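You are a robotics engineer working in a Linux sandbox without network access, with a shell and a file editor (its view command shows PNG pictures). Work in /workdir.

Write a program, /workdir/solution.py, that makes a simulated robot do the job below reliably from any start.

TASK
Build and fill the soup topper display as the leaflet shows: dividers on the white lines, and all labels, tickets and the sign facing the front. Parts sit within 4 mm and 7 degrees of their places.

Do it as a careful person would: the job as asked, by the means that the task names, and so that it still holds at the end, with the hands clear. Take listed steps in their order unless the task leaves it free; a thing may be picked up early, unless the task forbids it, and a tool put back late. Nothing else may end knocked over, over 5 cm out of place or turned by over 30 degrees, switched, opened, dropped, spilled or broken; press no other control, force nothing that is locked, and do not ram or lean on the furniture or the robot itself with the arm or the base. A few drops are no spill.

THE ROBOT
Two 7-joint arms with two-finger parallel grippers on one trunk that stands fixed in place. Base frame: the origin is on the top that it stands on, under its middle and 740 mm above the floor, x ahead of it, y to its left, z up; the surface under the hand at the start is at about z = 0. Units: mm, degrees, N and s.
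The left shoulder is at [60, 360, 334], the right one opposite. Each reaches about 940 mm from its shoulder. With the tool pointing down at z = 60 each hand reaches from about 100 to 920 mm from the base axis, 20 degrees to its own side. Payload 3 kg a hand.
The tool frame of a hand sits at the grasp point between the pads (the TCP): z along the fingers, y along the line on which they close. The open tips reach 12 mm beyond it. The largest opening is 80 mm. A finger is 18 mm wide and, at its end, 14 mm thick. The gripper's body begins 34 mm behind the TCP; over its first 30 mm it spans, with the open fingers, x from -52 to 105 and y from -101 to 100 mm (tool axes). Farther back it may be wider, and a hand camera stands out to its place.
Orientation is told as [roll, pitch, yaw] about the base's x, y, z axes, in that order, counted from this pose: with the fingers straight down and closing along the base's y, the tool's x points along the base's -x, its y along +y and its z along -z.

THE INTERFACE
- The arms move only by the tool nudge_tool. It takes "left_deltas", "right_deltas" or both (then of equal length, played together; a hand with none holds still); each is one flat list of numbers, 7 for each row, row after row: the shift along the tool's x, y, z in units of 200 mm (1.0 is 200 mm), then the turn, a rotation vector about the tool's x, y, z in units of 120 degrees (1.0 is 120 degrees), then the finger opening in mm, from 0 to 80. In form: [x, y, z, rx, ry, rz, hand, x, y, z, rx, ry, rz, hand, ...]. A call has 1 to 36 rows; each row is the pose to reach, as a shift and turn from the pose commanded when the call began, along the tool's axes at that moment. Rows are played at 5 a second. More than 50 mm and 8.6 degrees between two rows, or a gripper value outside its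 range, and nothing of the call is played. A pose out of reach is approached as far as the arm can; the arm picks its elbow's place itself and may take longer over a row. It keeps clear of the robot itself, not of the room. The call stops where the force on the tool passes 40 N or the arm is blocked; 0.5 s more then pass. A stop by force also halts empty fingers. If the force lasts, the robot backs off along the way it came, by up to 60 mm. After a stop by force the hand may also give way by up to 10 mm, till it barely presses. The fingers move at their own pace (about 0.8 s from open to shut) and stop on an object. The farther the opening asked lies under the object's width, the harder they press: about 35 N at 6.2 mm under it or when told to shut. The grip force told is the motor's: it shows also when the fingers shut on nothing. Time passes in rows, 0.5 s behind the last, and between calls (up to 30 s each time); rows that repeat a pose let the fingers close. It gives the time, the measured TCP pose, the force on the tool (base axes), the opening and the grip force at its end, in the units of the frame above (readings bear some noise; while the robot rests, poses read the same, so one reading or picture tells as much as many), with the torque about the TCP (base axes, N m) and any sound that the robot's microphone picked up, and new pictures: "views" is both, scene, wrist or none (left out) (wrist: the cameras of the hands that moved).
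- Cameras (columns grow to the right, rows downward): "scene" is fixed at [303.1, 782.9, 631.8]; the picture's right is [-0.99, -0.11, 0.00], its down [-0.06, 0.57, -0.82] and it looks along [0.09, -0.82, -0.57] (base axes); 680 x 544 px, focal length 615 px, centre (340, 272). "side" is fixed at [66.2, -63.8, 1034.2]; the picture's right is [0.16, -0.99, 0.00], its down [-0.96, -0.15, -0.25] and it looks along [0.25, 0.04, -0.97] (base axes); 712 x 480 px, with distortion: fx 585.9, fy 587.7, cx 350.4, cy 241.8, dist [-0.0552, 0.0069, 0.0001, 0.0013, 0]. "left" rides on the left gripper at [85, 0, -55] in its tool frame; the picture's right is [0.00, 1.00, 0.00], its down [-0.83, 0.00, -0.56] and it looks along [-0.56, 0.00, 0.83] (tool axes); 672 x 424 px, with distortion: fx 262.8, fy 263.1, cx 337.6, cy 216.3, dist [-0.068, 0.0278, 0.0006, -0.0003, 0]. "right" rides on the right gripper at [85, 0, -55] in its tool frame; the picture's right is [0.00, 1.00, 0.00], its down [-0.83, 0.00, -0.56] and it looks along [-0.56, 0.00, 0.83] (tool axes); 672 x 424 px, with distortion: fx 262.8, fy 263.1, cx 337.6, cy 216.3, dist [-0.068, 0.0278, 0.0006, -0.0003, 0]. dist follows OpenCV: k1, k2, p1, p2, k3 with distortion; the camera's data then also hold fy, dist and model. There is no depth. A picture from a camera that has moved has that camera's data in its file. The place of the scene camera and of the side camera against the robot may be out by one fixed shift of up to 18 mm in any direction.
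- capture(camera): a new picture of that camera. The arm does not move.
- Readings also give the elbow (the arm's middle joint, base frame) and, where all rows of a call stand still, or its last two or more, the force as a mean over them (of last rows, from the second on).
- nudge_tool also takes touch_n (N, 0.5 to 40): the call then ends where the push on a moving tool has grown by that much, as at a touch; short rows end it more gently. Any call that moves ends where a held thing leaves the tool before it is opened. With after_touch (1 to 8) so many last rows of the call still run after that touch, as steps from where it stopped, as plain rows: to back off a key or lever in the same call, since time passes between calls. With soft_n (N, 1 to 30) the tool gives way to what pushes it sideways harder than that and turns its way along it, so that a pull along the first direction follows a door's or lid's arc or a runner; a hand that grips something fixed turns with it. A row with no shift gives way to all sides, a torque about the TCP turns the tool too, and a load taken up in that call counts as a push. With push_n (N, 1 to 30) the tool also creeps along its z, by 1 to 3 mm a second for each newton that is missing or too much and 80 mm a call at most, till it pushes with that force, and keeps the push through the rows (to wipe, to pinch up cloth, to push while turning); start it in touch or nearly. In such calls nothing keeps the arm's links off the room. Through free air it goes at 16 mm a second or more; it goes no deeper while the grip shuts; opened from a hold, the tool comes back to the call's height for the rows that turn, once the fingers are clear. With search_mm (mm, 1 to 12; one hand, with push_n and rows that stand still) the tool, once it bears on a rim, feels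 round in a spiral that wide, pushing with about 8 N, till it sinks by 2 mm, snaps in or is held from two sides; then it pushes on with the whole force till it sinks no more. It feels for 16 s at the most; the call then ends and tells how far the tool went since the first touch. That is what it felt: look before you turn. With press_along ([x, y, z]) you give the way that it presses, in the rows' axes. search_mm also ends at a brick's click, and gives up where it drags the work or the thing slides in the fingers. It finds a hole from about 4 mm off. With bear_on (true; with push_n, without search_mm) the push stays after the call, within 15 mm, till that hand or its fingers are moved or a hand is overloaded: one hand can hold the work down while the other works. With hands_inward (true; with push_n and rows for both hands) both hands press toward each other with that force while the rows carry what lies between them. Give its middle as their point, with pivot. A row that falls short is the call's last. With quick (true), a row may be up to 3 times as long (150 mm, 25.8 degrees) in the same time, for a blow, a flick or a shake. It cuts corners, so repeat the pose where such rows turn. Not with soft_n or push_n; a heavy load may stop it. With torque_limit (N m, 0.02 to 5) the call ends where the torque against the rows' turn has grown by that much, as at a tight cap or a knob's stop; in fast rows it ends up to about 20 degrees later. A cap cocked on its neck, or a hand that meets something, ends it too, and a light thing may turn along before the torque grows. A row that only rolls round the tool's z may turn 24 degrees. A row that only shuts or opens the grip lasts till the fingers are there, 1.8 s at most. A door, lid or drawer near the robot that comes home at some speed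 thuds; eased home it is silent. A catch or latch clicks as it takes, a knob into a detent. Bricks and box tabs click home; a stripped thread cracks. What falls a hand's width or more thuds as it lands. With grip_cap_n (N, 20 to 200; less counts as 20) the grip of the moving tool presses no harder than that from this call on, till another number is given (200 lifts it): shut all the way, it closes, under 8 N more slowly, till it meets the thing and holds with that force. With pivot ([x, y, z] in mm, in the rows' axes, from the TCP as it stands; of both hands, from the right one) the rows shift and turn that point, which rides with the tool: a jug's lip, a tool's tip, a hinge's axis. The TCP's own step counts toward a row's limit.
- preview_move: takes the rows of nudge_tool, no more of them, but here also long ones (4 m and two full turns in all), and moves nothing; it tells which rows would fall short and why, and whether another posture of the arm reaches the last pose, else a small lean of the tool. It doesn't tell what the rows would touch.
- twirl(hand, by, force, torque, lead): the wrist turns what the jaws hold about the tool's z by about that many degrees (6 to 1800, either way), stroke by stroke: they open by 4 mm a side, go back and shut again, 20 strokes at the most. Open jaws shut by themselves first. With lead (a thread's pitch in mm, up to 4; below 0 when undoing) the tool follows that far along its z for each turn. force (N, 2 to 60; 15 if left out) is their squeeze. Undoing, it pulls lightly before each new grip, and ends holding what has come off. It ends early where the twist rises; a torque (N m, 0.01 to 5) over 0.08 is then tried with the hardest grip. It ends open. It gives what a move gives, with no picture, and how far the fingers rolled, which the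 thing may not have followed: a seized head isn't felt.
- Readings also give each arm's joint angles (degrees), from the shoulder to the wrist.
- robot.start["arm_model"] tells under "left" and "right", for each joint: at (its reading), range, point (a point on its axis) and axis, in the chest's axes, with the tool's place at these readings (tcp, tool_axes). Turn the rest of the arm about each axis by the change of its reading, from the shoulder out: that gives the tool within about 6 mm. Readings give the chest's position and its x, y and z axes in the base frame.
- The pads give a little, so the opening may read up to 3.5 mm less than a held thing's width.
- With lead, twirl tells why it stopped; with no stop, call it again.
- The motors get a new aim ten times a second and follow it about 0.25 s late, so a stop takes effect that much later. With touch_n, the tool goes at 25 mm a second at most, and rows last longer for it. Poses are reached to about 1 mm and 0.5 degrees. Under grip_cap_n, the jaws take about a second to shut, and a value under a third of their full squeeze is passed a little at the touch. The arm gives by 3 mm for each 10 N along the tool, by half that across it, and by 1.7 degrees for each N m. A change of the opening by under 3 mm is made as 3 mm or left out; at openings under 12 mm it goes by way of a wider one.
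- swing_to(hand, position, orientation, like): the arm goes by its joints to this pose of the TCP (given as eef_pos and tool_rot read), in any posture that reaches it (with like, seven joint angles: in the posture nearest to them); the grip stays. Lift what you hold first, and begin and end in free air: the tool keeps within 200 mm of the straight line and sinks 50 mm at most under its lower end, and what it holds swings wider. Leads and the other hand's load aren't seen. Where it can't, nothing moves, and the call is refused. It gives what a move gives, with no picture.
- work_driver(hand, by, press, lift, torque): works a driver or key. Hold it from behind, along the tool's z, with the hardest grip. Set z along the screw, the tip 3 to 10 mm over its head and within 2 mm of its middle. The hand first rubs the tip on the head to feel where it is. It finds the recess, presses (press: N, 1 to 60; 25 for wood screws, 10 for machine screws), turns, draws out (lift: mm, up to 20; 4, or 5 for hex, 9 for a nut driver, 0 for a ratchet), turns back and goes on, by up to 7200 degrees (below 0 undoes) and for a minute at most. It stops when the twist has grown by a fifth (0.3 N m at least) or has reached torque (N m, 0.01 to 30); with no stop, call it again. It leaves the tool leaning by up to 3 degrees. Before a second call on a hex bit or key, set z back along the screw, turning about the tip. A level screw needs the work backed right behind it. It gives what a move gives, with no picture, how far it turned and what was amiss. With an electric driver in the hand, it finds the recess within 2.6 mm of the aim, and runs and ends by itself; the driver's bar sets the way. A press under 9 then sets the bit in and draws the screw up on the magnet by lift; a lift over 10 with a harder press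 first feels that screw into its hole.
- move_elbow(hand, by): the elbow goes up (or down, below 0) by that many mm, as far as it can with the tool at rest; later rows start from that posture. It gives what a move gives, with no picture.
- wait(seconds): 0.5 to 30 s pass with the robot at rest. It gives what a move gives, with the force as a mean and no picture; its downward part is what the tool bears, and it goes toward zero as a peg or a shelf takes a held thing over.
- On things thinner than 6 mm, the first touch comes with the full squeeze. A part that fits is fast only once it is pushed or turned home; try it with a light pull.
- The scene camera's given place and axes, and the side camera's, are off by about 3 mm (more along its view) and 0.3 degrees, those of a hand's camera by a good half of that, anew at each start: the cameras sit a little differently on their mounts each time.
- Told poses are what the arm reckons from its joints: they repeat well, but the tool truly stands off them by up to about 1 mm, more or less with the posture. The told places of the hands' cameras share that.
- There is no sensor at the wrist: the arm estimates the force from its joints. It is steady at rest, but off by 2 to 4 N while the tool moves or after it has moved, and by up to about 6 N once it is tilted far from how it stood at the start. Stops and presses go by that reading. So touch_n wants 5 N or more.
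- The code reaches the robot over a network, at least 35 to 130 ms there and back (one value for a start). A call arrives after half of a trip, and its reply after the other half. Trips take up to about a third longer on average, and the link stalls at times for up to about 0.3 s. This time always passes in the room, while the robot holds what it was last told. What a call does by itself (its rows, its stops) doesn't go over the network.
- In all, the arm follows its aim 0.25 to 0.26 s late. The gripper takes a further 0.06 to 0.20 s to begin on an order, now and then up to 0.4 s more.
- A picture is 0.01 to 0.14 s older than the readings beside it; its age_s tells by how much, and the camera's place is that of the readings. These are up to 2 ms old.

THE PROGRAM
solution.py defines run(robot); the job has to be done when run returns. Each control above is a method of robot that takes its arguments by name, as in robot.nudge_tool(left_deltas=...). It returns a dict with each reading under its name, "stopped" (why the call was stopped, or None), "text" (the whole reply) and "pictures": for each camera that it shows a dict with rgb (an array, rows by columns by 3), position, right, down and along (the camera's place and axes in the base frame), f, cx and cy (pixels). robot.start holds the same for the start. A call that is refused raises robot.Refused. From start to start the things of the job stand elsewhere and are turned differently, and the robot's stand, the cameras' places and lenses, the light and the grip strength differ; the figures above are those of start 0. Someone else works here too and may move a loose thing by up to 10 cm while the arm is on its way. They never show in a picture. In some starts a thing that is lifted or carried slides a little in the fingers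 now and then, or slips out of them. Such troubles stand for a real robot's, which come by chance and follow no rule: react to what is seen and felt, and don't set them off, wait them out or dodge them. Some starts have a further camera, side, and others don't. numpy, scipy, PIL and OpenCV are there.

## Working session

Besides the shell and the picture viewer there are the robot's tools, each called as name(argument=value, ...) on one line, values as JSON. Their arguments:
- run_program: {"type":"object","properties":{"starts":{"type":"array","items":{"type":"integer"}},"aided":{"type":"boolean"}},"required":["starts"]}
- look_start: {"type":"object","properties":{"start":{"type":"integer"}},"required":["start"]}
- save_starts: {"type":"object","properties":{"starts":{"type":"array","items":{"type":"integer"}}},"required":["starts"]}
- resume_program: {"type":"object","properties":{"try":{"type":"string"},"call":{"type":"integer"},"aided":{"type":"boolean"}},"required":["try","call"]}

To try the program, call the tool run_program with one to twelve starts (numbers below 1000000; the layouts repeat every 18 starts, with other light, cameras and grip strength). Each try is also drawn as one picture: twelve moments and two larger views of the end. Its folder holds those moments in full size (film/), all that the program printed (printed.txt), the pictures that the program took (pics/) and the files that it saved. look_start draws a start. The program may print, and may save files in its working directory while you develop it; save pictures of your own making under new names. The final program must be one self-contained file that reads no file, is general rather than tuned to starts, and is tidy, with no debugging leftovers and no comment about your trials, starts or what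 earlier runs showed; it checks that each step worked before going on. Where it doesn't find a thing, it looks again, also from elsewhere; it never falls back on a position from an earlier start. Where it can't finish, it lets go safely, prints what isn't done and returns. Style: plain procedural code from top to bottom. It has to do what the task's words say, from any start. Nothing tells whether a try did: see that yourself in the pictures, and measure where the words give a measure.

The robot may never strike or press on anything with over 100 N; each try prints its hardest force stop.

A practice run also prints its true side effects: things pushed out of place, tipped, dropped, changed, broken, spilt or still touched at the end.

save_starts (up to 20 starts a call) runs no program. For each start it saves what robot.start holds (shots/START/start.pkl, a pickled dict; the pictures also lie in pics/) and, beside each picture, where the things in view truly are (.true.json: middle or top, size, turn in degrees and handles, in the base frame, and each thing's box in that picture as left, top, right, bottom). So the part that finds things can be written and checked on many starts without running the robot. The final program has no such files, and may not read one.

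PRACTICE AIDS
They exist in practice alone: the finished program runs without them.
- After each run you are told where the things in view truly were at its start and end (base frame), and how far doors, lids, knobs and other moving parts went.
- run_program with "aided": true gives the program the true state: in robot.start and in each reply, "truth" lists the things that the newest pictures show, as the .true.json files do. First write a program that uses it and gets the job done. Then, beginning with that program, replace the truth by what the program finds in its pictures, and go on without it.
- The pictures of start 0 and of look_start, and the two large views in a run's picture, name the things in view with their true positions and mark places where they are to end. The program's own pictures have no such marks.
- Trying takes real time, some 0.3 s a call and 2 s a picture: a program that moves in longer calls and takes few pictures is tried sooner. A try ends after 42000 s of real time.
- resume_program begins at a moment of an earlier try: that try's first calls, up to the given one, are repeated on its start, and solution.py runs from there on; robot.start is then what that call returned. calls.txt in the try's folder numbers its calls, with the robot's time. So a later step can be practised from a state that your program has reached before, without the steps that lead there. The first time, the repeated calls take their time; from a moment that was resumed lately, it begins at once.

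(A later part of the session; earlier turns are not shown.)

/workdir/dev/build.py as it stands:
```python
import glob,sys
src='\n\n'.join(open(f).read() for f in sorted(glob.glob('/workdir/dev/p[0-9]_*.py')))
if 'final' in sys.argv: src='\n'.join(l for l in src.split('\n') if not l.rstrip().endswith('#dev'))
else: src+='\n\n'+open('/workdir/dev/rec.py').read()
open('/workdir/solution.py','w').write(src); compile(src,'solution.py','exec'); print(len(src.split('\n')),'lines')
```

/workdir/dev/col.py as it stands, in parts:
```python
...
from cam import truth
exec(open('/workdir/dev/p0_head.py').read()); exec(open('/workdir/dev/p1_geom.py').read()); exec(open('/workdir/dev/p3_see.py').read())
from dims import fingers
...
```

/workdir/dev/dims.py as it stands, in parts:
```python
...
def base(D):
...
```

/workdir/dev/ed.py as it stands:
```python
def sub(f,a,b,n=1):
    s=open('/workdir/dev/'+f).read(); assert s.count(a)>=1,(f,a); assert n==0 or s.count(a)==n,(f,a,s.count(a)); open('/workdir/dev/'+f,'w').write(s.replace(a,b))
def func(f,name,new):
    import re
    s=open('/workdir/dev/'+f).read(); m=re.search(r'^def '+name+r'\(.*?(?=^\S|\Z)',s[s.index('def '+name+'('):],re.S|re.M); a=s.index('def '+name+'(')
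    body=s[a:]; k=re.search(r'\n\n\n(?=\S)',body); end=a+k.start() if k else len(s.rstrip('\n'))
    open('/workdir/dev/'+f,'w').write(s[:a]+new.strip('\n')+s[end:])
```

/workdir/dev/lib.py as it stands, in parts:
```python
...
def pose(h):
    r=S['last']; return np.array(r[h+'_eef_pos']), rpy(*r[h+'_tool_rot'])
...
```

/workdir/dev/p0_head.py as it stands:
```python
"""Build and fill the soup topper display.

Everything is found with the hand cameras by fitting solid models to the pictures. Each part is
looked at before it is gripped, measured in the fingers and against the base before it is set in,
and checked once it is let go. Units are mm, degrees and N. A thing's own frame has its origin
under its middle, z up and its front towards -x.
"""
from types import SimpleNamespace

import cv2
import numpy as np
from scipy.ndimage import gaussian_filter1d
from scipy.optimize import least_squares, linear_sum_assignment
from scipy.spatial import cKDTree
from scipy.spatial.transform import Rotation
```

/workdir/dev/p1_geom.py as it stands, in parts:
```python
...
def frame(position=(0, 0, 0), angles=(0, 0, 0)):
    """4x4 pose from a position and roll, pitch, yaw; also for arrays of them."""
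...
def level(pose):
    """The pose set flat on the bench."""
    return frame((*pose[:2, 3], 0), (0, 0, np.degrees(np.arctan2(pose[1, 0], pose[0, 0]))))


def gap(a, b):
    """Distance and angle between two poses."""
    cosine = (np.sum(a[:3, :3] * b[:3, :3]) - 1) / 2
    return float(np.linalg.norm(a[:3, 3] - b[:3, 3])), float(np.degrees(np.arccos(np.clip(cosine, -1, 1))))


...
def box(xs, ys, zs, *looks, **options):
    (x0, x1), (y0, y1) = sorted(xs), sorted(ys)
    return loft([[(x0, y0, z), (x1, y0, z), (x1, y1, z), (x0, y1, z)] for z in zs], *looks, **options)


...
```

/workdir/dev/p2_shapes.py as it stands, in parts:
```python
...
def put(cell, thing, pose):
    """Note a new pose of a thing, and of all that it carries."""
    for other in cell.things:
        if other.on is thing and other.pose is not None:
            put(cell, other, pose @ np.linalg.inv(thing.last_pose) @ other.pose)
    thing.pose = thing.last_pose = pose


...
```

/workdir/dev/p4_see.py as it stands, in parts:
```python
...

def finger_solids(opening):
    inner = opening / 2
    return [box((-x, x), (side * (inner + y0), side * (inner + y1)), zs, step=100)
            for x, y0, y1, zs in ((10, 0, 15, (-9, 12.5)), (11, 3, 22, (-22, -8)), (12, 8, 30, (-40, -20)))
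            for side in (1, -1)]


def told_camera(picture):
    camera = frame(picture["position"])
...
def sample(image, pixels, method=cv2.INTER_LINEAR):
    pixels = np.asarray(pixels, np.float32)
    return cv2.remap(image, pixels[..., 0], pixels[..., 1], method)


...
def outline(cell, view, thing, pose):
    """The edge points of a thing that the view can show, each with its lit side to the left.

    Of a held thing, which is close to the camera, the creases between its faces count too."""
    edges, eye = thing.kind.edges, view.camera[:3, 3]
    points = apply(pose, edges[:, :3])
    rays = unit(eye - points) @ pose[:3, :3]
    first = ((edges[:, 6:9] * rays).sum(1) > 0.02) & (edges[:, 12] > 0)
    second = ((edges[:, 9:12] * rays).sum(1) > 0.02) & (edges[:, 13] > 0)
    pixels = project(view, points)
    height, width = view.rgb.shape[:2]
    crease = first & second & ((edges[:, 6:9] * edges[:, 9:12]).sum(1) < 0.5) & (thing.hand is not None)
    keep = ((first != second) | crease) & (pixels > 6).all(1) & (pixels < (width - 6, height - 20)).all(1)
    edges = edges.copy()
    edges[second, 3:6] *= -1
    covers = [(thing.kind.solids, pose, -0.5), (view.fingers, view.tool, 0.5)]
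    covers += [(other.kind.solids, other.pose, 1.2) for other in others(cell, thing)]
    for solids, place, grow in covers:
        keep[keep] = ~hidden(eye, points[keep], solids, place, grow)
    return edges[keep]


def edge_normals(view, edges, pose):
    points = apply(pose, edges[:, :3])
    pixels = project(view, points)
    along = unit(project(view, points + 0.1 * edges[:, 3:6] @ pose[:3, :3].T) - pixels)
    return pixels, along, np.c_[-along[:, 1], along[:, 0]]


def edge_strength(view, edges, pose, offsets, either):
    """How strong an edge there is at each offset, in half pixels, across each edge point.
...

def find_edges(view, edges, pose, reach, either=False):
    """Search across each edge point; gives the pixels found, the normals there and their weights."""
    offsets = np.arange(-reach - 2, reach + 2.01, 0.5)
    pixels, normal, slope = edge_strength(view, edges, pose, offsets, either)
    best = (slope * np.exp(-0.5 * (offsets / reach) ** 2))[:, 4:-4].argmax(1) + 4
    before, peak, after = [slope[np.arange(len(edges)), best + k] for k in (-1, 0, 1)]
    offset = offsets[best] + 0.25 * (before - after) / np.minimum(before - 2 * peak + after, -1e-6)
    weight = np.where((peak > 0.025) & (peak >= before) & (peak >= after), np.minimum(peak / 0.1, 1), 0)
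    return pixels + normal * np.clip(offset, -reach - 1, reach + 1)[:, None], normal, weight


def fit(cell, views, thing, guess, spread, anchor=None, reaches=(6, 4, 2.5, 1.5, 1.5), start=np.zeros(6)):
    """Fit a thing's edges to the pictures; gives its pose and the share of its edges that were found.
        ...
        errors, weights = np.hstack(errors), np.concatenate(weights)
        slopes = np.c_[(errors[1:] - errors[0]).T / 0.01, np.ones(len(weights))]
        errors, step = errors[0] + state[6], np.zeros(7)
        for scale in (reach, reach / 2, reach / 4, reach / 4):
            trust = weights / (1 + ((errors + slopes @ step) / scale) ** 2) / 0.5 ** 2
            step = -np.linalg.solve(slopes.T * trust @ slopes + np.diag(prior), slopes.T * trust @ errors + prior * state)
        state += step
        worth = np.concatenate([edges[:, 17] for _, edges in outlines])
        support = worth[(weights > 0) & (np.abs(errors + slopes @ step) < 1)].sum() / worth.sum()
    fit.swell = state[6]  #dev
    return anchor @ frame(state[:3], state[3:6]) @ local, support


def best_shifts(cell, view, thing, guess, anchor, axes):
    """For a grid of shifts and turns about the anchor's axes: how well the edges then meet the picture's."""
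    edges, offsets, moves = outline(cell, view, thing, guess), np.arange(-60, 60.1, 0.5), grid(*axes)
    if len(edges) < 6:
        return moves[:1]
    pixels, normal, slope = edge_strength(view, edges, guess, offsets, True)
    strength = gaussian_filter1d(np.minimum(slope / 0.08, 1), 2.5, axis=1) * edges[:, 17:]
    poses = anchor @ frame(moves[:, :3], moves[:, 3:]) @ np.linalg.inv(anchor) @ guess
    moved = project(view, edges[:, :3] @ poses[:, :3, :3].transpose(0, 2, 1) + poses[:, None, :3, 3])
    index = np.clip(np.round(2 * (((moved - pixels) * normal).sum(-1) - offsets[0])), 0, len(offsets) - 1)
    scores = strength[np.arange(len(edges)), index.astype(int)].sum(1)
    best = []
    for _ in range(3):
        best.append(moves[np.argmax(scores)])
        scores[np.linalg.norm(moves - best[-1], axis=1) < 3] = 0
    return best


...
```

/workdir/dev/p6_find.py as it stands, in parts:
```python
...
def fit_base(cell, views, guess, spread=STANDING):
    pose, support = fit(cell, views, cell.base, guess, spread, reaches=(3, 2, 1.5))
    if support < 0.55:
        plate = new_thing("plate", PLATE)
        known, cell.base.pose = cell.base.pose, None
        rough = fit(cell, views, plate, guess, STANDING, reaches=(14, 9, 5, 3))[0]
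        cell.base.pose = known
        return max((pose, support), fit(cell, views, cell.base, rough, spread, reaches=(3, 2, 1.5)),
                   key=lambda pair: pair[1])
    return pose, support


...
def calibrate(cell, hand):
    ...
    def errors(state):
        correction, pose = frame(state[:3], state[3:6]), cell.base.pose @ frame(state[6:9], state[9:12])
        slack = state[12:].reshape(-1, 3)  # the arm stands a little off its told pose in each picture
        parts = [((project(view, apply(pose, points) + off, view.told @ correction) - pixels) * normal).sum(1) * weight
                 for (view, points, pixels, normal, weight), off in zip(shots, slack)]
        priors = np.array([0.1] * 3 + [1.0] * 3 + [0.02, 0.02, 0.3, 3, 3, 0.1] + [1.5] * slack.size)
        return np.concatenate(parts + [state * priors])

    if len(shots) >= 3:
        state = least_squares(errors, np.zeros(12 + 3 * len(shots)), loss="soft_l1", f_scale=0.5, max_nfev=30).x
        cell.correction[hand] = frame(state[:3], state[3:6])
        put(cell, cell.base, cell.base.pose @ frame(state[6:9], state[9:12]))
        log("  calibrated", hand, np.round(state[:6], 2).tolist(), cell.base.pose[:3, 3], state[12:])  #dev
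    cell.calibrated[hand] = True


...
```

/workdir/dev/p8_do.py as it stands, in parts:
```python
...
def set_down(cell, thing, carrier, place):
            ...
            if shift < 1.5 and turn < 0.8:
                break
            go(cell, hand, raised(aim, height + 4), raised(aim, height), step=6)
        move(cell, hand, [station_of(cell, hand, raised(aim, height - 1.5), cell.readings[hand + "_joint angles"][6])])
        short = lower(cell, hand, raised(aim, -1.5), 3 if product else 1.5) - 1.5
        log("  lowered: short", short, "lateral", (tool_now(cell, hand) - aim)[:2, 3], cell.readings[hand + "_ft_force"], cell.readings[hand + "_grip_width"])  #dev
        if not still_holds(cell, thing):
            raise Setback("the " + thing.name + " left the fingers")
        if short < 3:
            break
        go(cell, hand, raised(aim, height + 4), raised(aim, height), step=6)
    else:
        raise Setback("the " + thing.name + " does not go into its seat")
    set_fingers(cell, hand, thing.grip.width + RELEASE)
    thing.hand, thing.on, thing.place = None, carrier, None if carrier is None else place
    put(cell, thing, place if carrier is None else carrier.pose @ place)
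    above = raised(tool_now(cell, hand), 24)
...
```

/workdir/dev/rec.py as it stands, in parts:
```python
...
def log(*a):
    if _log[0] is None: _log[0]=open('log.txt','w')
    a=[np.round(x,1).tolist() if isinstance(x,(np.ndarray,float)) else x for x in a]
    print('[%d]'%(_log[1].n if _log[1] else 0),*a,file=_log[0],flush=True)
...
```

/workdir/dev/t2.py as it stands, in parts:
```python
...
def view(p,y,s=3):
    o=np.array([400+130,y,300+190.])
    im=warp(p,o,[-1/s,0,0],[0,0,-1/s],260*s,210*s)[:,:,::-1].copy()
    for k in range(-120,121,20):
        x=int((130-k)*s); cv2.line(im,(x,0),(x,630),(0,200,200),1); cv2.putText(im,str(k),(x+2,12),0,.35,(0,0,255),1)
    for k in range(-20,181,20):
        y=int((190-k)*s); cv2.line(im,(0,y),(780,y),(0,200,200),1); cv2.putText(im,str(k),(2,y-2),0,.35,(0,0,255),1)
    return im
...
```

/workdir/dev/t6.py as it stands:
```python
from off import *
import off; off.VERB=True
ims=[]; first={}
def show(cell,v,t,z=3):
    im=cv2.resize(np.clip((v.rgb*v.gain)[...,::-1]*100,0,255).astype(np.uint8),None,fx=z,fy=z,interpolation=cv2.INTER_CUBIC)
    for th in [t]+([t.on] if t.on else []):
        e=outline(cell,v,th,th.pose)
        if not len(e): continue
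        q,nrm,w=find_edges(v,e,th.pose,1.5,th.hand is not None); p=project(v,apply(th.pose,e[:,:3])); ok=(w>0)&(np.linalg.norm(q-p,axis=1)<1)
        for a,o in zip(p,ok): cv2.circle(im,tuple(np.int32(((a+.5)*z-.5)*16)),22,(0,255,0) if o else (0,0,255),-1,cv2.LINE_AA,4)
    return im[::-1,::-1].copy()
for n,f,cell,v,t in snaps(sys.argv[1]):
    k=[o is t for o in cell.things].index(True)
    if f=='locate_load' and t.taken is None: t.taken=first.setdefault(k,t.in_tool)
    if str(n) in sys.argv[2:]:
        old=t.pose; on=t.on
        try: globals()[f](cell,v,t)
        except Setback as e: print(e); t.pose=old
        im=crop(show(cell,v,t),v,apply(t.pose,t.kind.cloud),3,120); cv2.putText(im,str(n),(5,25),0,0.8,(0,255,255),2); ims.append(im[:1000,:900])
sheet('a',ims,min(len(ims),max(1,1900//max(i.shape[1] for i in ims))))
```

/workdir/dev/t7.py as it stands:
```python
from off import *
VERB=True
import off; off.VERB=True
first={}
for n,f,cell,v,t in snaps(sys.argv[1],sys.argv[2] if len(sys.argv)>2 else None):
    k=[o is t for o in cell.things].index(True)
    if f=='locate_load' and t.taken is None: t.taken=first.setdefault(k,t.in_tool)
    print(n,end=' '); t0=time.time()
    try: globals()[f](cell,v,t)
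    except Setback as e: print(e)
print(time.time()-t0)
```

View /workdir/view/a.png

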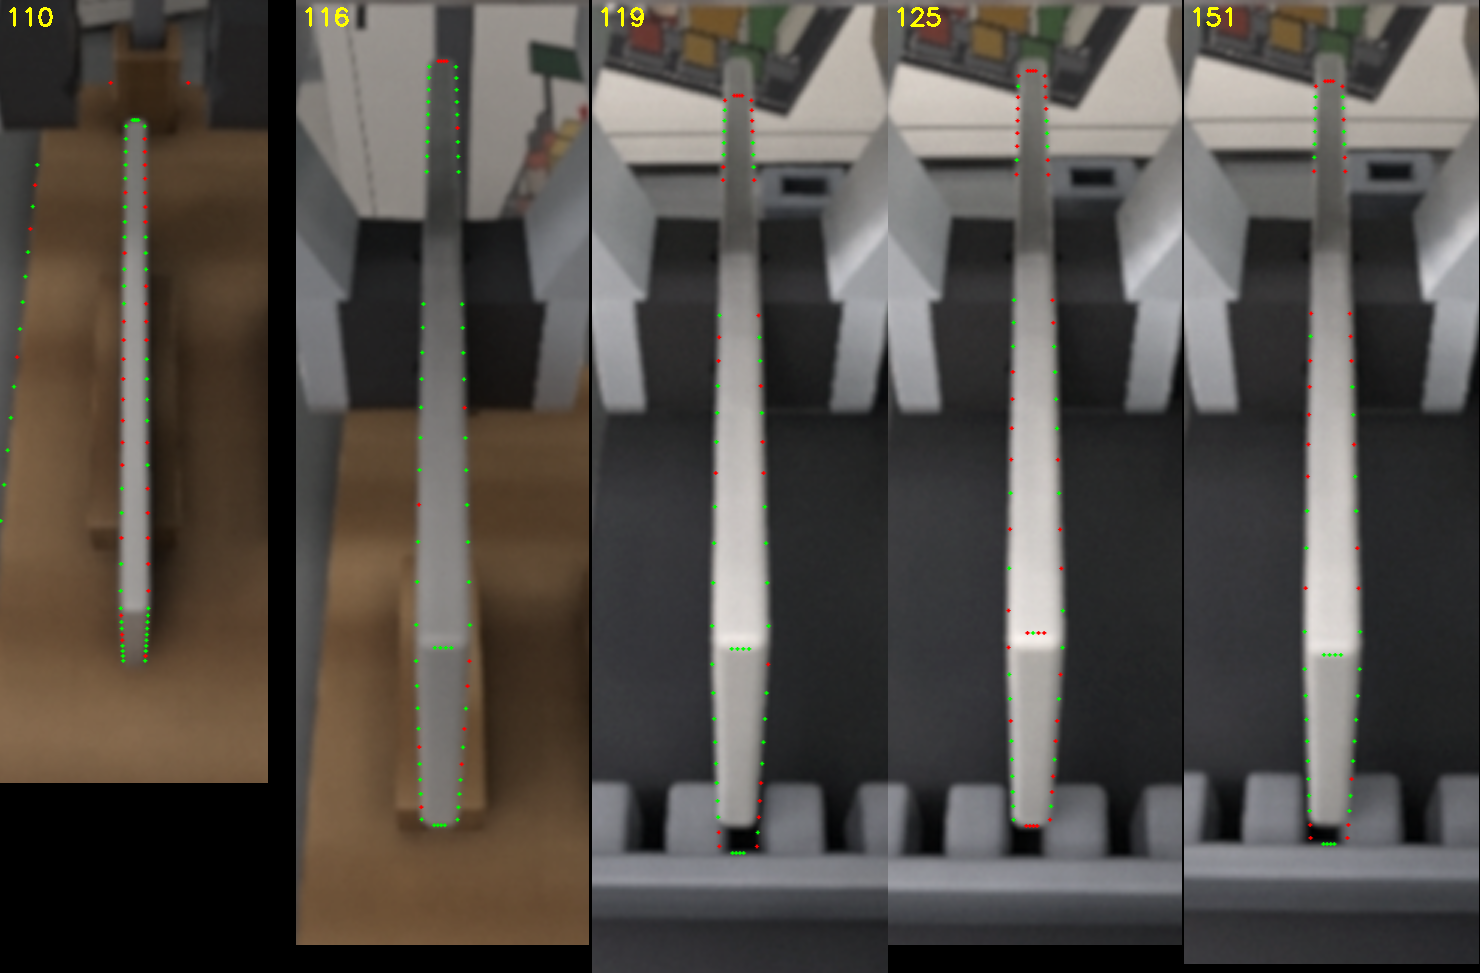

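```bash
cd /workdir/dev && python3 - <<'E'
from ed import *
func('p4_see.py','find_edges','''
def find_edges(view, edges, pose, reach, either=False):
    """Search across each edge point; gives the pixels found, the normals there and their weights."""
    offsets = np.arange(-reach - 2.5, reach + 2.51, 0.5)
    pixels, normal, slope = edge_strength(view, edges, pose, offsets, either)
    peaks = np.where(slope >= maximum_filter1d(slope, 3, axis=1), slope, 0)
    best = (peaks * np.exp(-0.5 * (offsets / reach) ** 2))[:, 4:-4].argmax(1) + 4
    rows = np.arange(len(edges))
    before, peak, after = slope[rows, best - 1], peaks[rows, best], slope[rows, best + 1]
    offset = offsets[best] + np.clip(0.25 * (before - after) / np.minimum(before - 2 * peak + after, -1e-6), -0.3, 0.3)
    return pixels + normal * offset[:, None], normal, np.where(peak > 0.025, np.minimum(peak / 0.1, 1), 0)
''')
sub('p0_head.py','import gaussian_filter1d','import gaussian_filter1d, maximum_filter1d')
E
python3 t7.py 008_start7 | cut -c1-200 | head -42; rm -f ../view/a.png; python3 t6.py 008_start7 110 116 119 125 151 >/dev/null
```

```text
28     block [399.6, 239.4, -0.0] -12.9 support 1.00 swell -0.59
    divider [386.2, 178.0, 9.9] -12.8 support 1.0 ERR [0.2, -0.0, -0.1] 0.2 tilt 0.1/0
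34     held divider 0.98 0.98 [0.1, 0.1, 0.1, 0.1, -0.1, -0.3] [-0.2, 0.1, 0.4, 0.1, -0.5, -0.3] ERR [0.6, 0.0, -0.2] 0.4 tilt 0.4/1 ERR [0.9, -0.1, -0.5] 0.4 tilt 0.2/1
37     held divider 0.98 0.98 [0.1, 0.0, 0.1, 0.1, -0.1, -0.2] [0.1, 0.0, -0.1, 0.1, -0.7, -0.2] ERR [0.4, -0.1, 0.1] 0.4 tilt 1.5/2 ERR [0.6, -0.1, 0.3] 0.4 tilt 0.9/2
41     held divider 0.98 1.00 [0.1, 0.0, 0.1, 0.1, -0.1, -0.2] [-0.1, 0.0, 0.2, 0.1, -0.5, -0.2] ERR [0.3, -0.2, 0.1] -0.1 tilt 1.0/1 ERR [0.6, -0.1, 0.0] -0.1 tilt 0.6/1
45     held divider 0.87 1.00 [0.1, 0.0, 0.1, 0.1, -0.1, -0.2] [0.0, 0.0, -0.0, 0.1, -0.8, -0.2] ERR [-0.0, -0.2, 0.2] 0.3 tilt 1.3/1 ERR [0.2, -0.2, 0.3] 0.3 tilt 0.6/1
49     held divider 0.87 0.98 [0.1, 0.0, 0.1, 0.1, -0.1, -0.2] [-0.3, 0.0, 0.6, 0.2, -0.6, -0.2] ERR [0.1, -0.0, 0.3] 0.2 tilt 1.5/1 ERR [0.5, -0.0, -0.2] 0.2 tilt 1.0/1
51     held divider 0.88 0.98 [0.1, 0.0, 0.1, 0.1, -0.1, -0.2] [-0.1, 0.0, 0.3, 0.2, -0.7, -0.2] ERR [0.3, -0.5, 0.7] -0.3 tilt 1.3/1 ERR [0.7, -0.5, 0.5] -0.3 tilt 0.6/1
57     base [417.9, 8.2, -0.3] 0.0 support 0.94 swell -0.15
    divider [419.2, -63.6, 11.4] 0.2 support 1.0 ERR [1.3, 0.3, -0.6] 0.2 tilt 0.2/0
60     block [400.0, 239.6, -0.0] -12.9 support 0.98 swell -0.49
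    divider [395.8, 219.0, 9.9] -12.8 support 1.0 ERR [0.8, -0.1, -0.1] 0.2 tilt 0.1/0
66     held divider 0.83 0.95 [0.2, 0.0, 0.1, 0.0, -0.1, 0.0] [0.6, 0.0, -0.5, 0.0, -0.7, 0.0] ERR [0.8, -0.5, 0.1] 0.2 tilt 0.5/0 ERR [0.6, -0.4, 0.8] 0.2 tilt 0.5/0
69     held divider 0.87 1.00 [0.2, 0.0, 0.2, 0.0, -0.1, 0.0] [0.6, 0.0, -0.5, 0.1, -0.7, 0.0] ERR [0.7, -0.1, -0.1] 0.2 tilt 0.9/1 ERR [0.4, -0.1, 0.5] 0.2 tilt 0.4/1
75     base [418.2, 8.3, -0.3] -0.0 support 0.96 swell -0.19
    divider [419.3, -28.0, 11.4] 0.1 support 1.0 ERR [1.4, 0.0, -0.6] 0.1 tilt 0.1/0
78     block [400.0, 240.3, -0.0] -12.8 support 1.00 swell -0.80
    divider [405.0, 260.7, 9.8] -12.8 support 1.0 ERR [1.0, -0.4, -0.2] 0.2 tilt 0.3/0
84     held divider 0.81 0.84 [0.3, -0.0, 0.2, 0.0, -0.1, 0.0] [1.3, -0.0, -1.8, -0.1, -0.8, -0.0] ERR [2.0, 0.1, -1.8] 0.3 tilt 0.0/0 ERR [1.2, 0.3, 0.2] 0.3 tilt 0.8/0
87     held divider 0.95 0.95 [0.2, -0.1, 0.2, -0.0, -0.1, 0.0] [1.1, -0.0, -1.6, -0.1, -0.8, 0.0] ERR [1.3, -0.3, -1.4] -0.1 tilt 1.2/1 ERR [0.5, -0.3, 0.4] -0.1 tilt 0.5/1
89     held divider 1.00 1.00 [0.3, -0.1, 0.2, -0.0, -0.0, 0.0] [1.0, -0.0, -1.0, -0.0, -0.4, 0.0] ERR [1.6, -0.6, -1.3] -0.1 tilt 1.2/1 ERR [1.0, -0.5, -0.1] -0.1 tilt 0.9/1
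95     base [417.9, 7.9, -0.2] -0.0 support 0.96 swell -0.15
    divider [418.3, 32.1, 11.6] 0.1 support 1.0 ERR [1.4, 0.2, -0.4] 0.1 tilt 0.2/0
110     block [399.8, 241.1, -0.0] -13.0 support 0.98 swell -0.62
    divider [414.6, 302.3, 9.8] -12.9 support 1.0 ERR [0.6, 0.1, -0.2] 0.1 tilt 0.5/0
116     held divider 0.74 0.97 [0.1, -0.2, 0.0, -0.2, -0.0, 0.4] [2.0, -0.2, -1.3, -0.3, -0.5, 0.4] ERR [1.1, -0.1, -1.6] -0.4 tilt 0.3/0 ERR [-0.7, 0.3, -0.2] -0.4 tilt 0.7/0
119     held divider 0.74 0.96 [0.1, -0.1, 0.0, -0.2, -0.0, 0.2] [2.4, -0.1, -1.9, -0.3, -0.6, 0.3] ERR [1.7, 0.5, -1.0] -0.2 tilt 1.6/2 ERR [-0.4, 0.6, 1.0] -0.2 tilt 1.0/2
121     held divider 0.71 0.94 [0.1, -0.1, 0.0, -0.2, -0.0, 0.2] [2.6, -0.1, -2.4, -0.3, -0.7, 0.3] ERR [2.1, -0.0, -1.1] -0.6 tilt 1.8/2 ERR [-0.2, -0.0, 1.4] -0.6 tilt 1.2/2
125     held divider 0.69 0.94 [0.1, -0.1, 0.0, -0.3, -0.0, 0.2] [2.4, -0.1, -1.9, -0.4, -0.6, 0.2] ERR [2.0, -0.2, -1.5] -0.1 tilt 1.5/2 ERR [-0.1, -0.1, 0.5] -0.1 tilt 0.9/2
129     held divider 0.69 0.91 [0.1, -0.1, 0.0, -0.2, -0.0, 0.2] [2.5, -0.1, -2.1, -0.3, -0.7, 0.2] ERR [1.9, -0.1, -1.0] -0.5 tilt 1.8/2 ERR [-0.3, -0.0, 1.2] -0.5 tilt 1.1/2
133     held divider 0.63 0.94 [0.0, -0.1, 0.0, -0.2, -0.0, 0.2] [2.4, -0.1, -2.0, -0.3, -0.7, 0.2] ERR [2.3, -0.1, -1.3] -0.4 tilt 1.8/2 ERR [0.1, -0.0, 0.8] -0.4 tilt 1.1/2
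135     held divider 0.63 0.96 [0.0, -0.2, 0.0, -0.2, 0.0, 0.3] [4.1, -0.1, -3.2, -0.1, 0.5, 0.3] ERR [2.3, 0.1, -1.7] -0.4 tilt 3.4/3 ERR [-1.7, 0.1, 1.7] -0.5 tilt 3.9/3
139     held divider 0.63 0.95 [0.0, -0.2, 0.0, -0.3, -0.0, 0.3] [2.3, -0.1, -1.8, -0.5, -0.9, 0.3] ERR [2.0, 0.4, -1.4] -0.6 tilt 4.0/4 ERR [0.0, 0.5, 0.6] -0.6 tilt 3.1/4
141     held divider 0.60 0.95 [0.1, -0.1, 0.1, -0.3, -0.0, 0.2] [2.3, -0.1, -1.7, -0.4, -0.9, 0.2] ERR [2.0, 0.5, -0.9] -0.1 tilt 2.5/2 ERR [0.1, 0.5, 1.0] -0.0 tilt 1.7/2
145     held divider 0.62 0.97 [0.1, -0.1, 0.0, -0.2, -0.0, 0.2] [2.2, -0.1, -1.6, -0.3, -1.0, 0.2] ERR [1.3, -0.3, -0.9] -0.5 tilt 2.1/2 ERR [-0.6, -0.2, 0.8] -0.5 tilt 1.1/2
147     held divider 0.62 0.98 [0.0, -0.1, 0.0, -0.3, -0.0, 0.3] [2.3, -0.1, -1.6, -0.4, -1.0, 0.2] ERR [2.2, 0.2, -1.4] -0.0 tilt 2.1/2 ERR [0.2, 0.3, 0.3] -0.0 tilt 1.1/2
151     held divider 0.64 0.92 [0.0, -0.1, 0.0, -0.2, -0.0, 0.3] [2.2, -0.1, -1.6, -0.3, -1.3, 0.2] ERR [1.6, -0.3, -1.0] -0.0 tilt 2.1/1 ERR [-0.2, -0.2, 0.8] 0.0 tilt 0.9/1
153     held divider 0.63 0.97 [0.0, -0.1, 0.0, -0.2, 0.0, 0.2] [2.4, -0.1, -1.9, -0.3, -1.4, 0.2] ERR [2.0, -0.1, -1.6] -0.4 tilt 3.3/2 ERR [0.0, -0.0, 0.4] -0.4 tilt 1.9/2
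157     held divider 0.64 0.95 [0.0, -0.1, 0.0, -0.2, -0.0, 0.3] [2.2, -0.1, -1.5, -0.3, -1.9, 0.2] ERR [1.7, -0.6, -1.5] -0.1 tilt 3.1/2 ERR [-0.0, -0.5, 0.1] -0.0 tilt 1.3/2
159     held divider 0.63 0.92 [0.0, -0.2, 0.0, -0.2, -0.0, 0.4] [2.3, -0.1, -1.8, -0.4, -2.0, 0.3] ERR [1.8, -0.3, -1.8] -0.7 tilt 3.9/2 ERR [0.1, -0.3, 0.1] -0.6 tilt 1.9/2
163     held divider 0.63 0.92 [0.0, -0.2, 0.0, -0.3, 0.0, 0.4] [2.3, -0.1, -1.6, -0.5, -2.1, 0.3] ERR [1.3, 0.0, -1.5] -0.3 tilt 3.7/2 ERR [-0.4, 0.1, 0.3] -0.3 tilt 1.6/2
165     held divider 0.64 0.93 [0.0, -0.2, 0.0, -0.3, -0.0, 0.3] [2.2, -0.1, -1.5, -0.5, -2.1, 0.3] ERR [2.1, 0.4, -1.5] -0.7 tilt 4.7/3 ERR [0.5, 0.5, 0.1] -0.6 tilt 2.6/3
```

View /workdir/view/a.png

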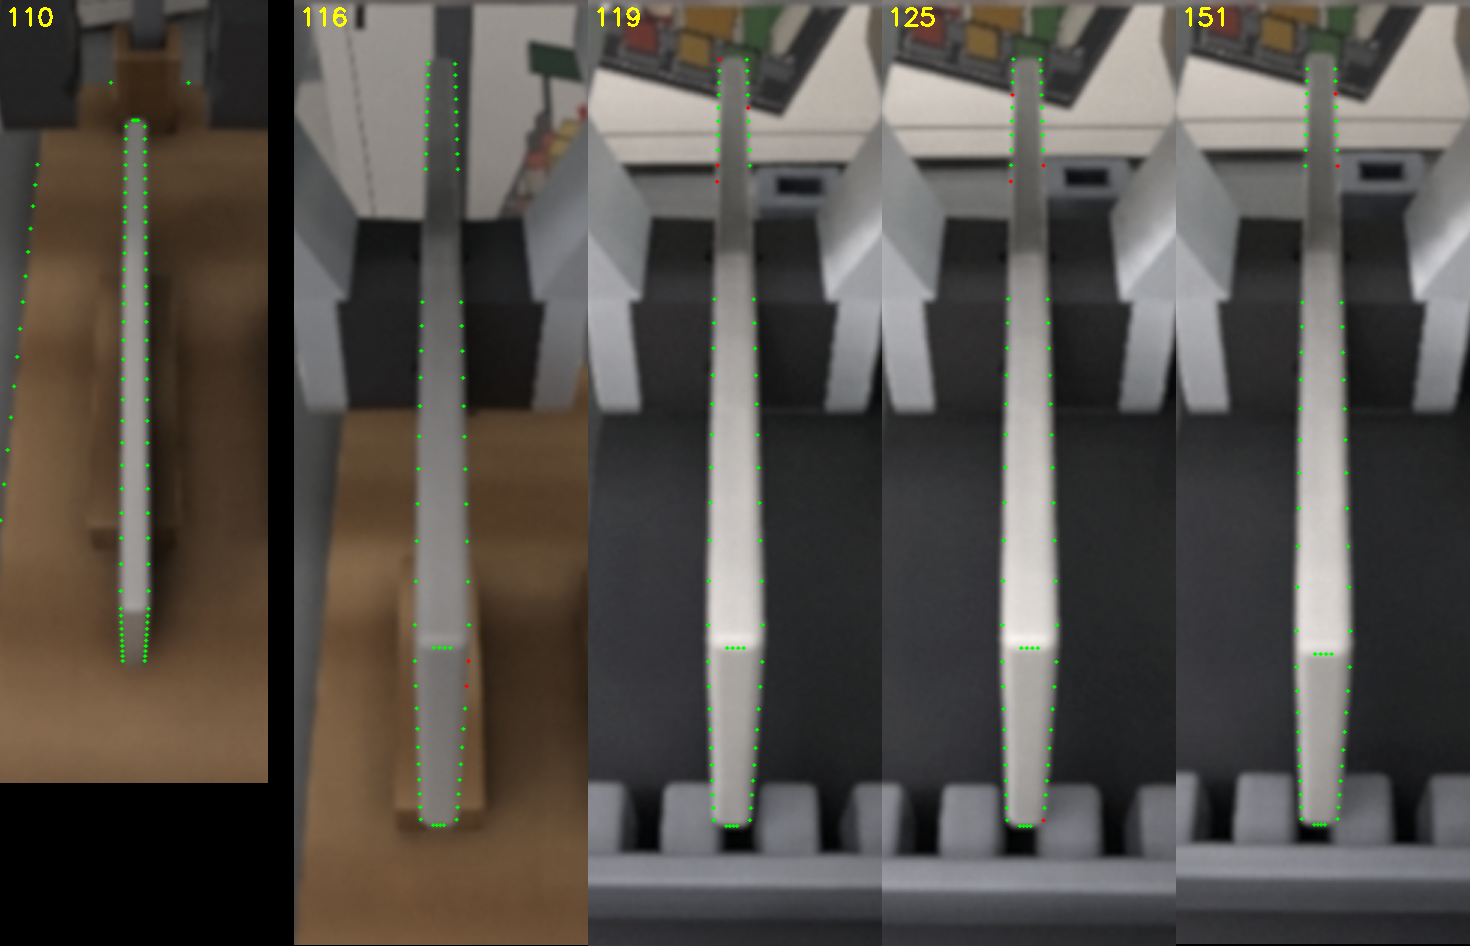

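```bash
cd /workdir/dev && python3 - <<'E'
from ed import *
func('p4_see.py','finger_solids','''
def finger_solids(opening):
    """The parts of the hand that its camera sees."""
    inner = opening / 2
    return [box((-x, x), (side * (inner + y0), side * (inner + y1)), zs, step=100)
            for x, y0, y1, zs in ((10, 0, 15, (-9, 12.5)), (11, 3, 22, (-22, -8)), (12, 8, 30, (-40, -20)))
            for side in (1, -1)] + [box((-16, 16), (-100, 100), (-70, -34), step=100)]
''')
sub('p4_see.py','(width - 6, height - 20)','(width - 6, height - 8)')
sub('p8_do.py','if short < 3:','if short < 6:')
sub('p6_find.py','''        correction, pose = frame(state[:3], state[3:6]), cell.base.pose @ frame(state[6:9], state[9:12])''','''        correction, pose = frame(state[:3], state[3:6]), level(cell.base.pose) @ frame(state[6:9], state[9:12])''')
sub('p6_find.py','[0.02, 0.02, 0.3, 3, 3, 0.1]','[0.02, 0.02, 3, 5, 5, 0.1]')
sub('p6_find.py','put(cell, cell.base, cell.base.pose @ frame(state[6:9], state[9:12]))','put(cell, cell.base, level(cell.base.pose) @ frame(state[6:9], state[9:12]))')
E
python3 t7.py 008_start7 locate_load | cut -c1-200 | sed -n '1,3p;12,20p'; cd ..; python3 dev/build.py
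```

```text
34     held divider 0.98 0.98 [0.2, 0.1, 0.1, 0.1, -0.1, -0.3] [-0.3, 0.1, 0.6, 0.1, -0.4, -0.3] ERR [0.6, 0.0, -0.2] 0.4 tilt 0.4/1 ERR [1.0, -0.1, -0.7] 0.4 tilt 0.2/1
37     held divider 0.98 0.98 [0.1, 0.0, 0.2, 0.1, -0.1, -0.2] [3.3, 0.0, -2.3, 0.1, 1.4, -0.2] ERR [0.3, -0.1, 0.0] 0.4 tilt 1.5/2 ERR [-3.0, -0.1, 2.6] 0.4 tilt 2.9/2
41     held divider 1.00 1.00 [0.1, 0.0, 0.2, 0.1, -0.1, -0.2] [0.3, 0.1, -0.6, 0.1, -0.7, -0.2] ERR [0.3, -0.1, 0.0] -0.1 tilt 1.0/1 ERR [0.3, -0.1, 0.8] -0.1 tilt 0.4/1
116     held divider 0.74 0.97 [0.1, -0.2, 0.0, -0.2, -0.0, 0.4] [2.0, -0.2, -1.3, -0.3, -0.5, 0.4] ERR [1.1, -0.1, -1.6] -0.4 tilt 0.3/0 ERR [-0.7, 0.3, -0.2] -0.4 tilt 0.7/0
119     held divider 0.74 0.99 [0.1, -0.1, 0.0, -0.2, -0.0, 0.2] [2.1, -0.1, -1.4, -0.3, -0.5, 0.2] ERR [1.7, 0.5, -1.0] -0.2 tilt 1.6/2 ERR [-0.3, 0.6, 0.5] -0.1 tilt 1.1/2
121     held divider 0.71 0.96 [0.1, -0.1, 0.0, -0.2, -0.0, 0.2] [2.2, -0.1, -1.4, -0.3, -0.5, 0.3] ERR [2.1, -0.0, -1.1] -0.6 tilt 1.8/2 ERR [0.1, -0.0, 0.5] -0.6 tilt 1.4/2
125     held divider 0.69 0.92 [0.1, -0.1, 0.0, -0.3, -0.0, 0.2] [2.4, -0.1, -2.0, -0.4, -0.6, 0.2] ERR [2.0, -0.2, -1.5] -0.1 tilt 1.5/2 ERR [-0.1, -0.1, 0.6] -0.1 tilt 0.9/2
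129     held divider 0.69 0.99 [0.1, -0.1, 0.0, -0.2, -0.0, 0.2] [5.3, -0.1, -4.2, -0.6, 1.2, 0.3] ERR [1.9, -0.1, -1.0] -0.5 tilt 1.8/2 ERR [-3.4, 0.0, 3.4] -0.5 tilt 3.0/2
133     held divider 0.63 0.93 [0.0, -0.1, 0.0, -0.2, -0.0, 0.2] [2.2, -0.1, -1.6, -0.3, -0.6, 0.2] ERR [2.3, -0.1, -1.3] -0.4 tilt 1.8/2 ERR [0.2, -0.0, 0.4] -0.4 tilt 1.2/2
135     held divider 0.63 0.94 [0.0, -0.2, 0.0, -0.2, 0.0, 0.3] [2.2, -0.1, -1.5, -0.3, -0.6, 0.3] ERR [2.3, 0.1, -1.7] -0.4 tilt 3.4/3 ERR [0.3, 0.1, -0.1] -0.4 tilt 2.9/3
139     held divider 0.63 0.95 [0.0, -0.2, 0.0, -0.3, -0.0, 0.3] [2.2, -0.1, -1.6, -0.5, -0.8, 0.3] ERR [2.0, 0.4, -1.4] -0.6 tilt 4.0/4 ERR [0.1, 0.5, 0.3] -0.6 tilt 3.2/4
141     held divider 0.60 0.96 [0.1, -0.1, 0.1, -0.3, -0.0, 0.2] [2.1, -0.1, -1.3, -0.4, -0.8, 0.2] ERR [2.0, 0.5, -0.9] -0.1 tilt 2.5/2 ERR [0.2, 0.5, 0.6] -0.1 tilt 1.8/2
1463 lines
```

```bash
cd /workdir/dev && python3 - <<'E'
from ed import *
sub('p4_see.py','''    edges[second, 3:6] *= -1
''','''    upper = edges[:, 9:12] @ pose[2, :3] > edges[:, 6:9] @ pose[2, :3]
    edges[np.where(crease, upper, second), 3:6] *= -1
''')
func('p4_see.py','edge_strength','''
def edge_slopes(view, edges, pose, offsets):
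    """How steeply the tint falls off at each offset, in steps of half a pixel, across each edge point."""
    pixels, along, normal = edge_normals(view, edges, pose)
    lines = pixels[:, None] + normal[:, None] * offsets[None, :, None]
    image = view.rgb * view.gain
    profile = sum(sample(image, lines + k * along[:, None], cv2.INTER_CUBIC) for k in (-1, 0, 1)) / 3
    return pixels, normal, -2 * gaussian_filter1d((profile * edges[:, None, 14:17]).sum(-1), 1.2, axis=1, order=1)


def edge_weights(slope):
    """From 0 to 1: how much of an edge a slope is; one that is darker on its lit side counts half."""
    return np.clip(slope / 0.1, 0, 1) + np.clip(-slope / 0.2, 0, 0.5)
''')
func('p4_see.py','find_edges','''
def find_edges(view, edges, pose, reach, either=False):
    """Search across each edge point; gives the pixels found, the normals there and their weights.

    With either, edges that are darker on their lit side are found too."""
    offsets = np.arange(-reach - 2.5, reach + 2.51, 0.5)
    pixels, normal, slope = edge_slopes(view, edges, pose, offsets)
    size = np.maximum(slope, -0.5 * slope) if either else slope
    peaks = np.where(size >= maximum_filter1d(size, 3, axis=1), size, 0)
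    best = (peaks * np.exp(-0.5 * (offsets / reach) ** 2))[:, 4:-4].argmax(1) + 4
    rows = np.arange(len(edges))
    before, peak, after = size[rows, best - 1], peaks[rows, best], size[rows, best + 1]
    offset = offsets[best] + np.clip(0.25 * (before - after) / np.minimum(before - 2 * peak + after, -1e-6), -0.3, 0.3)
    return pixels + normal * offset[:, None], normal, np.where(peak > 0.025, edge_weights(slope[rows, best]), 0)
''')
sub('p4_see.py','''    pixels, normal, slope = edge_strength(view, edges, guess, offsets, True)
    strength = gaussian_filter1d(np.minimum(slope / 0.08, 1), 2.5, axis=1) * edges[:, 17:]''','''    pixels, normal, slope = edge_slopes(view, edges, guess, offsets)
    strength = gaussian_filter1d(edge_weights(slope), 2.5, axis=1) * edges[:, 17:]''')
sub('p4_see.py','''        support = worth[(weights > 0) & (np.abs(errors + slopes @ step) < 1)].sum() / worth.sum()''','''        support = (worth * np.minimum(1.2 * weights, 1)) @ (np.abs(errors + slopes @ step) < 1) / worth.sum()''')
sub('p6_find.py','''                       key=lambda pair: pair[1])
    log("    held"''','''                       key=lambda pair: pair[1] - 0.005 * sum(gap(pair[0], guess)))
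    log("    held"''')
E
python3 t7.py 008_start7 | cut -c1-200 | sed -n '1,10p;22,50p'; cd ..; python3 dev/build.py
```

```text
28     block [399.6, 239.4, -0.0] -12.9 support 0.99 swell -0.59
    divider [386.2, 178.0, 9.9] -12.8 support 1.0 ERR [0.2, -0.0, -0.1] 0.2 tilt 0.1/0
34     held divider 0.94 0.93 [0.1, 0.1, 0.2, 0.1, -0.1, -0.3] [-0.3, 0.1, 0.6, 0.2, -0.4, -0.2] ERR [0.6, -0.0, -0.2] 0.4 tilt 0.4/1 ERR [1.1, -0.2, -0.7] 0.4 tilt 0.2/1
37     held divider 0.96 0.97 [0.1, 0.0, 0.2, 0.1, -0.1, -0.2] [-0.4, 0.0, 0.8, 0.1, -0.4, -0.2] ERR [0.3, -0.1, 0.0] 0.4 tilt 1.5/2 ERR [0.9, -0.1, -0.5] 0.4 tilt 1.2/2
41     held divider 0.98 0.98 [0.1, 0.0, 0.2, 0.1, -0.1, -0.2] [0.3, 0.1, -0.6, 0.1, -0.7, -0.2] ERR [0.3, -0.1, 0.0] -0.1 tilt 1.0/1 ERR [0.3, -0.1, 0.8] -0.1 tilt 0.4/1
45     held divider 0.86 0.96 [0.0, 0.0, 0.0, 0.1, -0.1, -0.2] [-0.3, 0.0, 0.6, 0.1, -0.6, -0.2] ERR [0.0, -0.2, 0.3] 0.3 tilt 1.3/1 ERR [0.4, -0.2, -0.3] 0.3 tilt 0.8/1
49     held divider 0.88 0.96 [0.1, 0.0, 0.0, 0.1, -0.1, -0.2] [-0.3, 0.0, 0.6, 0.2, -0.6, -0.2] ERR [0.1, -0.0, 0.4] 0.2 tilt 1.5/1 ERR [0.5, -0.0, -0.2] 0.2 tilt 1.0/1
51     held divider 0.86 0.96 [0.0, 0.0, 0.0, 0.1, -0.1, -0.2] [-0.3, 0.0, 0.6, 0.2, -0.6, -0.2] ERR [0.4, -0.5, 0.8] -0.3 tilt 1.2/1 ERR [0.8, -0.5, 0.2] -0.3 tilt 0.7/1
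57     base [417.9, 8.2, -0.3] 0.0 support 0.94 swell -0.15
    divider [419.2, -63.6, 11.4] 0.2 support 1.0 ERR [1.3, 0.3, -0.6] 0.2 tilt 0.2/0
95     base [417.9, 7.9, -0.2] -0.0 support 0.95 swell -0.15
    divider [418.3, 32.1, 11.6] 0.1 support 1.0 ERR [1.4, 0.2, -0.4] 0.1 tilt 0.2/0
110     block [399.8, 241.1, -0.0] -13.0 support 0.98 swell -0.62
    divider [414.6, 302.3, 9.8] -12.9 support 1.0 ERR [0.6, 0.1, -0.2] 0.1 tilt 0.5/0
116     held divider 0.63 0.90 [0.0, -0.2, 0.0, -0.2, -0.0, 0.4] [2.0, -0.2, -1.3, -0.3, -0.5, 0.3] ERR [1.2, -0.1, -1.6] -0.4 tilt 0.3/0 ERR [-0.6, 0.3, -0.3] -0.4 tilt 0.7/0
119     held divider 0.66 0.96 [0.0, -0.1, 0.0, -0.2, -0.0, 0.2] [2.1, -0.1, -1.4, -0.3, -0.5, 0.2] ERR [1.7, 0.5, -1.0] -0.1 tilt 1.6/2 ERR [-0.3, 0.6, 0.5] -0.1 tilt 1.1/2
121     held divider 0.64 0.93 [0.1, -0.1, 0.0, -0.2, -0.0, 0.2] [2.1, -0.1, -1.4, -0.3, -0.5, 0.3] ERR [2.1, -0.0, -1.1] -0.6 tilt 1.8/2 ERR [0.1, -0.0, 0.5] -0.6 tilt 1.4/2
125     held divider 0.63 0.90 [0.0, -0.1, -0.0, -0.2, -0.1, 0.2] [2.1, -0.1, -1.3, -0.4, -0.4, 0.2] ERR [2.0, -0.2, -1.5] -0.1 tilt 1.5/2 ERR [0.1, -0.1, -0.2] -0.1 tilt 1.1/2
129     held divider 0.58 0.92 [0.0, -0.1, -0.0, -0.2, -0.0, 0.2] [2.1, -0.1, -1.4, -0.3, -0.5, 0.2] ERR [2.0, -0.1, -1.0] -0.5 tilt 1.8/2 ERR [0.0, -0.1, 0.5] -0.5 tilt 1.3/2
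133     held divider 0.61 0.89 [0.0, -0.1, 0.0, -0.2, -0.0, 0.2] [2.2, -0.1, -1.6, -0.3, -0.6, 0.2] ERR [2.3, -0.1, -1.3] -0.4 tilt 1.8/2 ERR [0.2, -0.0, 0.4] -0.4 tilt 1.2/2
135     held divider 0.57 0.91 [0.0, -0.1, 0.0, -0.2, -0.0, 0.2] [2.2, -0.1, -1.4, -0.3, -0.6, 0.3] ERR [2.3, 0.1, -1.7] -0.4 tilt 3.4/3 ERR [0.3, 0.1, -0.1] -0.4 tilt 2.9/3
139     held divider 0.59 0.92 [0.0, -0.1, 0.0, -0.3, -0.0, 0.3] [2.2, -0.1, -1.5, -0.6, -0.8, 0.3] ERR [2.0, 0.4, -1.4] -0.6 tilt 4.0/4 ERR [0.1, 0.5, 0.3] -0.6 tilt 3.2/4
141     held divider 0.58 0.93 [0.0, -0.1, 0.0, -0.3, -0.0, 0.2] [2.1, -0.1, -1.3, -0.4, -0.8, 0.2] ERR [2.1, 0.5, -0.8] -0.1 tilt 2.5/2 ERR [0.2, 0.5, 0.6] -0.0 tilt 1.8/2
145     held divider 0.62 0.95 [0.0, -0.1, 0.0, -0.2, -0.0, 0.2] [2.0, -0.1, -1.3, -0.3, -0.9, 0.2] ERR [1.3, -0.3, -0.9] -0.5 tilt 2.1/2 ERR [-0.5, -0.2, 0.5] -0.5 tilt 1.2/2
147     held divider 0.60 0.92 [0.0, -0.1, 0.0, -0.3, -0.0, 0.3] [2.1, -0.1, -1.3, -0.4, -0.9, 0.2] ERR [2.2, 0.2, -1.4] -0.0 tilt 2.1/2 ERR [0.4, 0.3, -0.1] 0.0 tilt 1.2/2
151     held divider 0.60 0.92 [0.0, -0.1, 0.0, -0.2, -0.0, 0.2] [2.1, -0.1, -1.3, -0.3, -1.2, 0.2] ERR [1.6, -0.2, -1.0] 0.0 tilt 2.1/1 ERR [-0.1, -0.2, 0.4] 0.0 tilt 0.9/1
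153     held divider 0.59 0.92 [0.0, -0.1, 0.0, -0.2, -0.0, 0.2] [2.1, -0.1, -1.3, -0.3, -1.2, 0.2] ERR [2.0, -0.1, -1.6] -0.4 tilt 3.3/2 ERR [0.3, -0.0, -0.2] -0.4 tilt 2.1/2
157     held divider 0.61 0.91 [0.0, -0.1, 0.0, -0.2, -0.0, 0.2] [2.2, -0.1, -1.4, -0.3, -1.9, 0.2] ERR [1.7, -0.5, -1.5] -0.0 tilt 3.1/2 ERR [0.0, -0.5, 0.0] -0.0 tilt 1.3/2
159     held divider 0.60 0.91 [0.0, -0.2, 0.0, -0.2, -0.0, 0.3] [2.2, -0.1, -1.6, -0.4, -1.9, 0.3] ERR [1.8, -0.3, -1.8] -0.6 tilt 3.9/2 ERR [0.1, -0.2, -0.1] -0.6 tilt 2.0/2
163     held divider 0.59 0.90 [0.0, -0.2, 0.0, -0.3, -0.0, 0.3] [2.2, -0.1, -1.4, -0.5, -2.0, 0.3] ERR [1.3, 0.0, -1.5] -0.3 tilt 3.7/2 ERR [-0.3, 0.1, 0.0] -0.2 tilt 1.7/2
165     held divider 0.60 0.89 [0.0, -0.2, 0.0, -0.3, -0.0, 0.3] [2.1, -0.1, -1.4, -0.5, -2.1, 0.3] ERR [2.1, 0.4, -1.5] -0.6 tilt 4.7/3 ERR [0.5, 0.5, 0.0] -0.6 tilt 2.6/3
169     held divider 0.55 0.90 [0.0, -0.2, 0.0, -0.3, -0.0, 0.3] [2.1, -0.1, -1.4, -0.5, -2.2, 0.3] ERR [1.1, -0.0, -1.6] -0.1 tilt 3.9/2 ERR [-0.5, 0.1, -0.1] -0.1 tilt 1.7/2
171     held divider 0.58 0.89 [0.0, -0.2, 0.0, -0.2, -0.0, 0.3] [2.2, -0.1, -1.5, -0.3, -2.3, 0.2] ERR [1.3, 0.3, -1.9] -0.6 tilt 4.6/3 ERR [-0.2, 0.4, -0.3] -0.6 tilt 2.3/3
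173     held divider 0.58 0.85 [0.1, -0.2, 0.0, -0.2, 0.0, 0.3] [2.1, -0.2, -1.7, -0.3, -2.5, 0.3] ERR [1.6, -0.2, -1.1] -0.1 tilt 5.3/3 ERR [0.3, -0.2, 0.8] -0.1 tilt 2.7/3
175     held divider 0.59 0.91 [0.0, -0.1, 0.0, -0.2, -0.0, 0.3] [2.3, -0.1, -1.6, -0.3, -2.1, 0.2] ERR [2.0, -0.2, -1.6] -0.6 tilt 4.1/2 ERR [0.3, -0.1, 0.1] -0.5 tilt 2.0/2
0.10912108421325684
1469 lines
```

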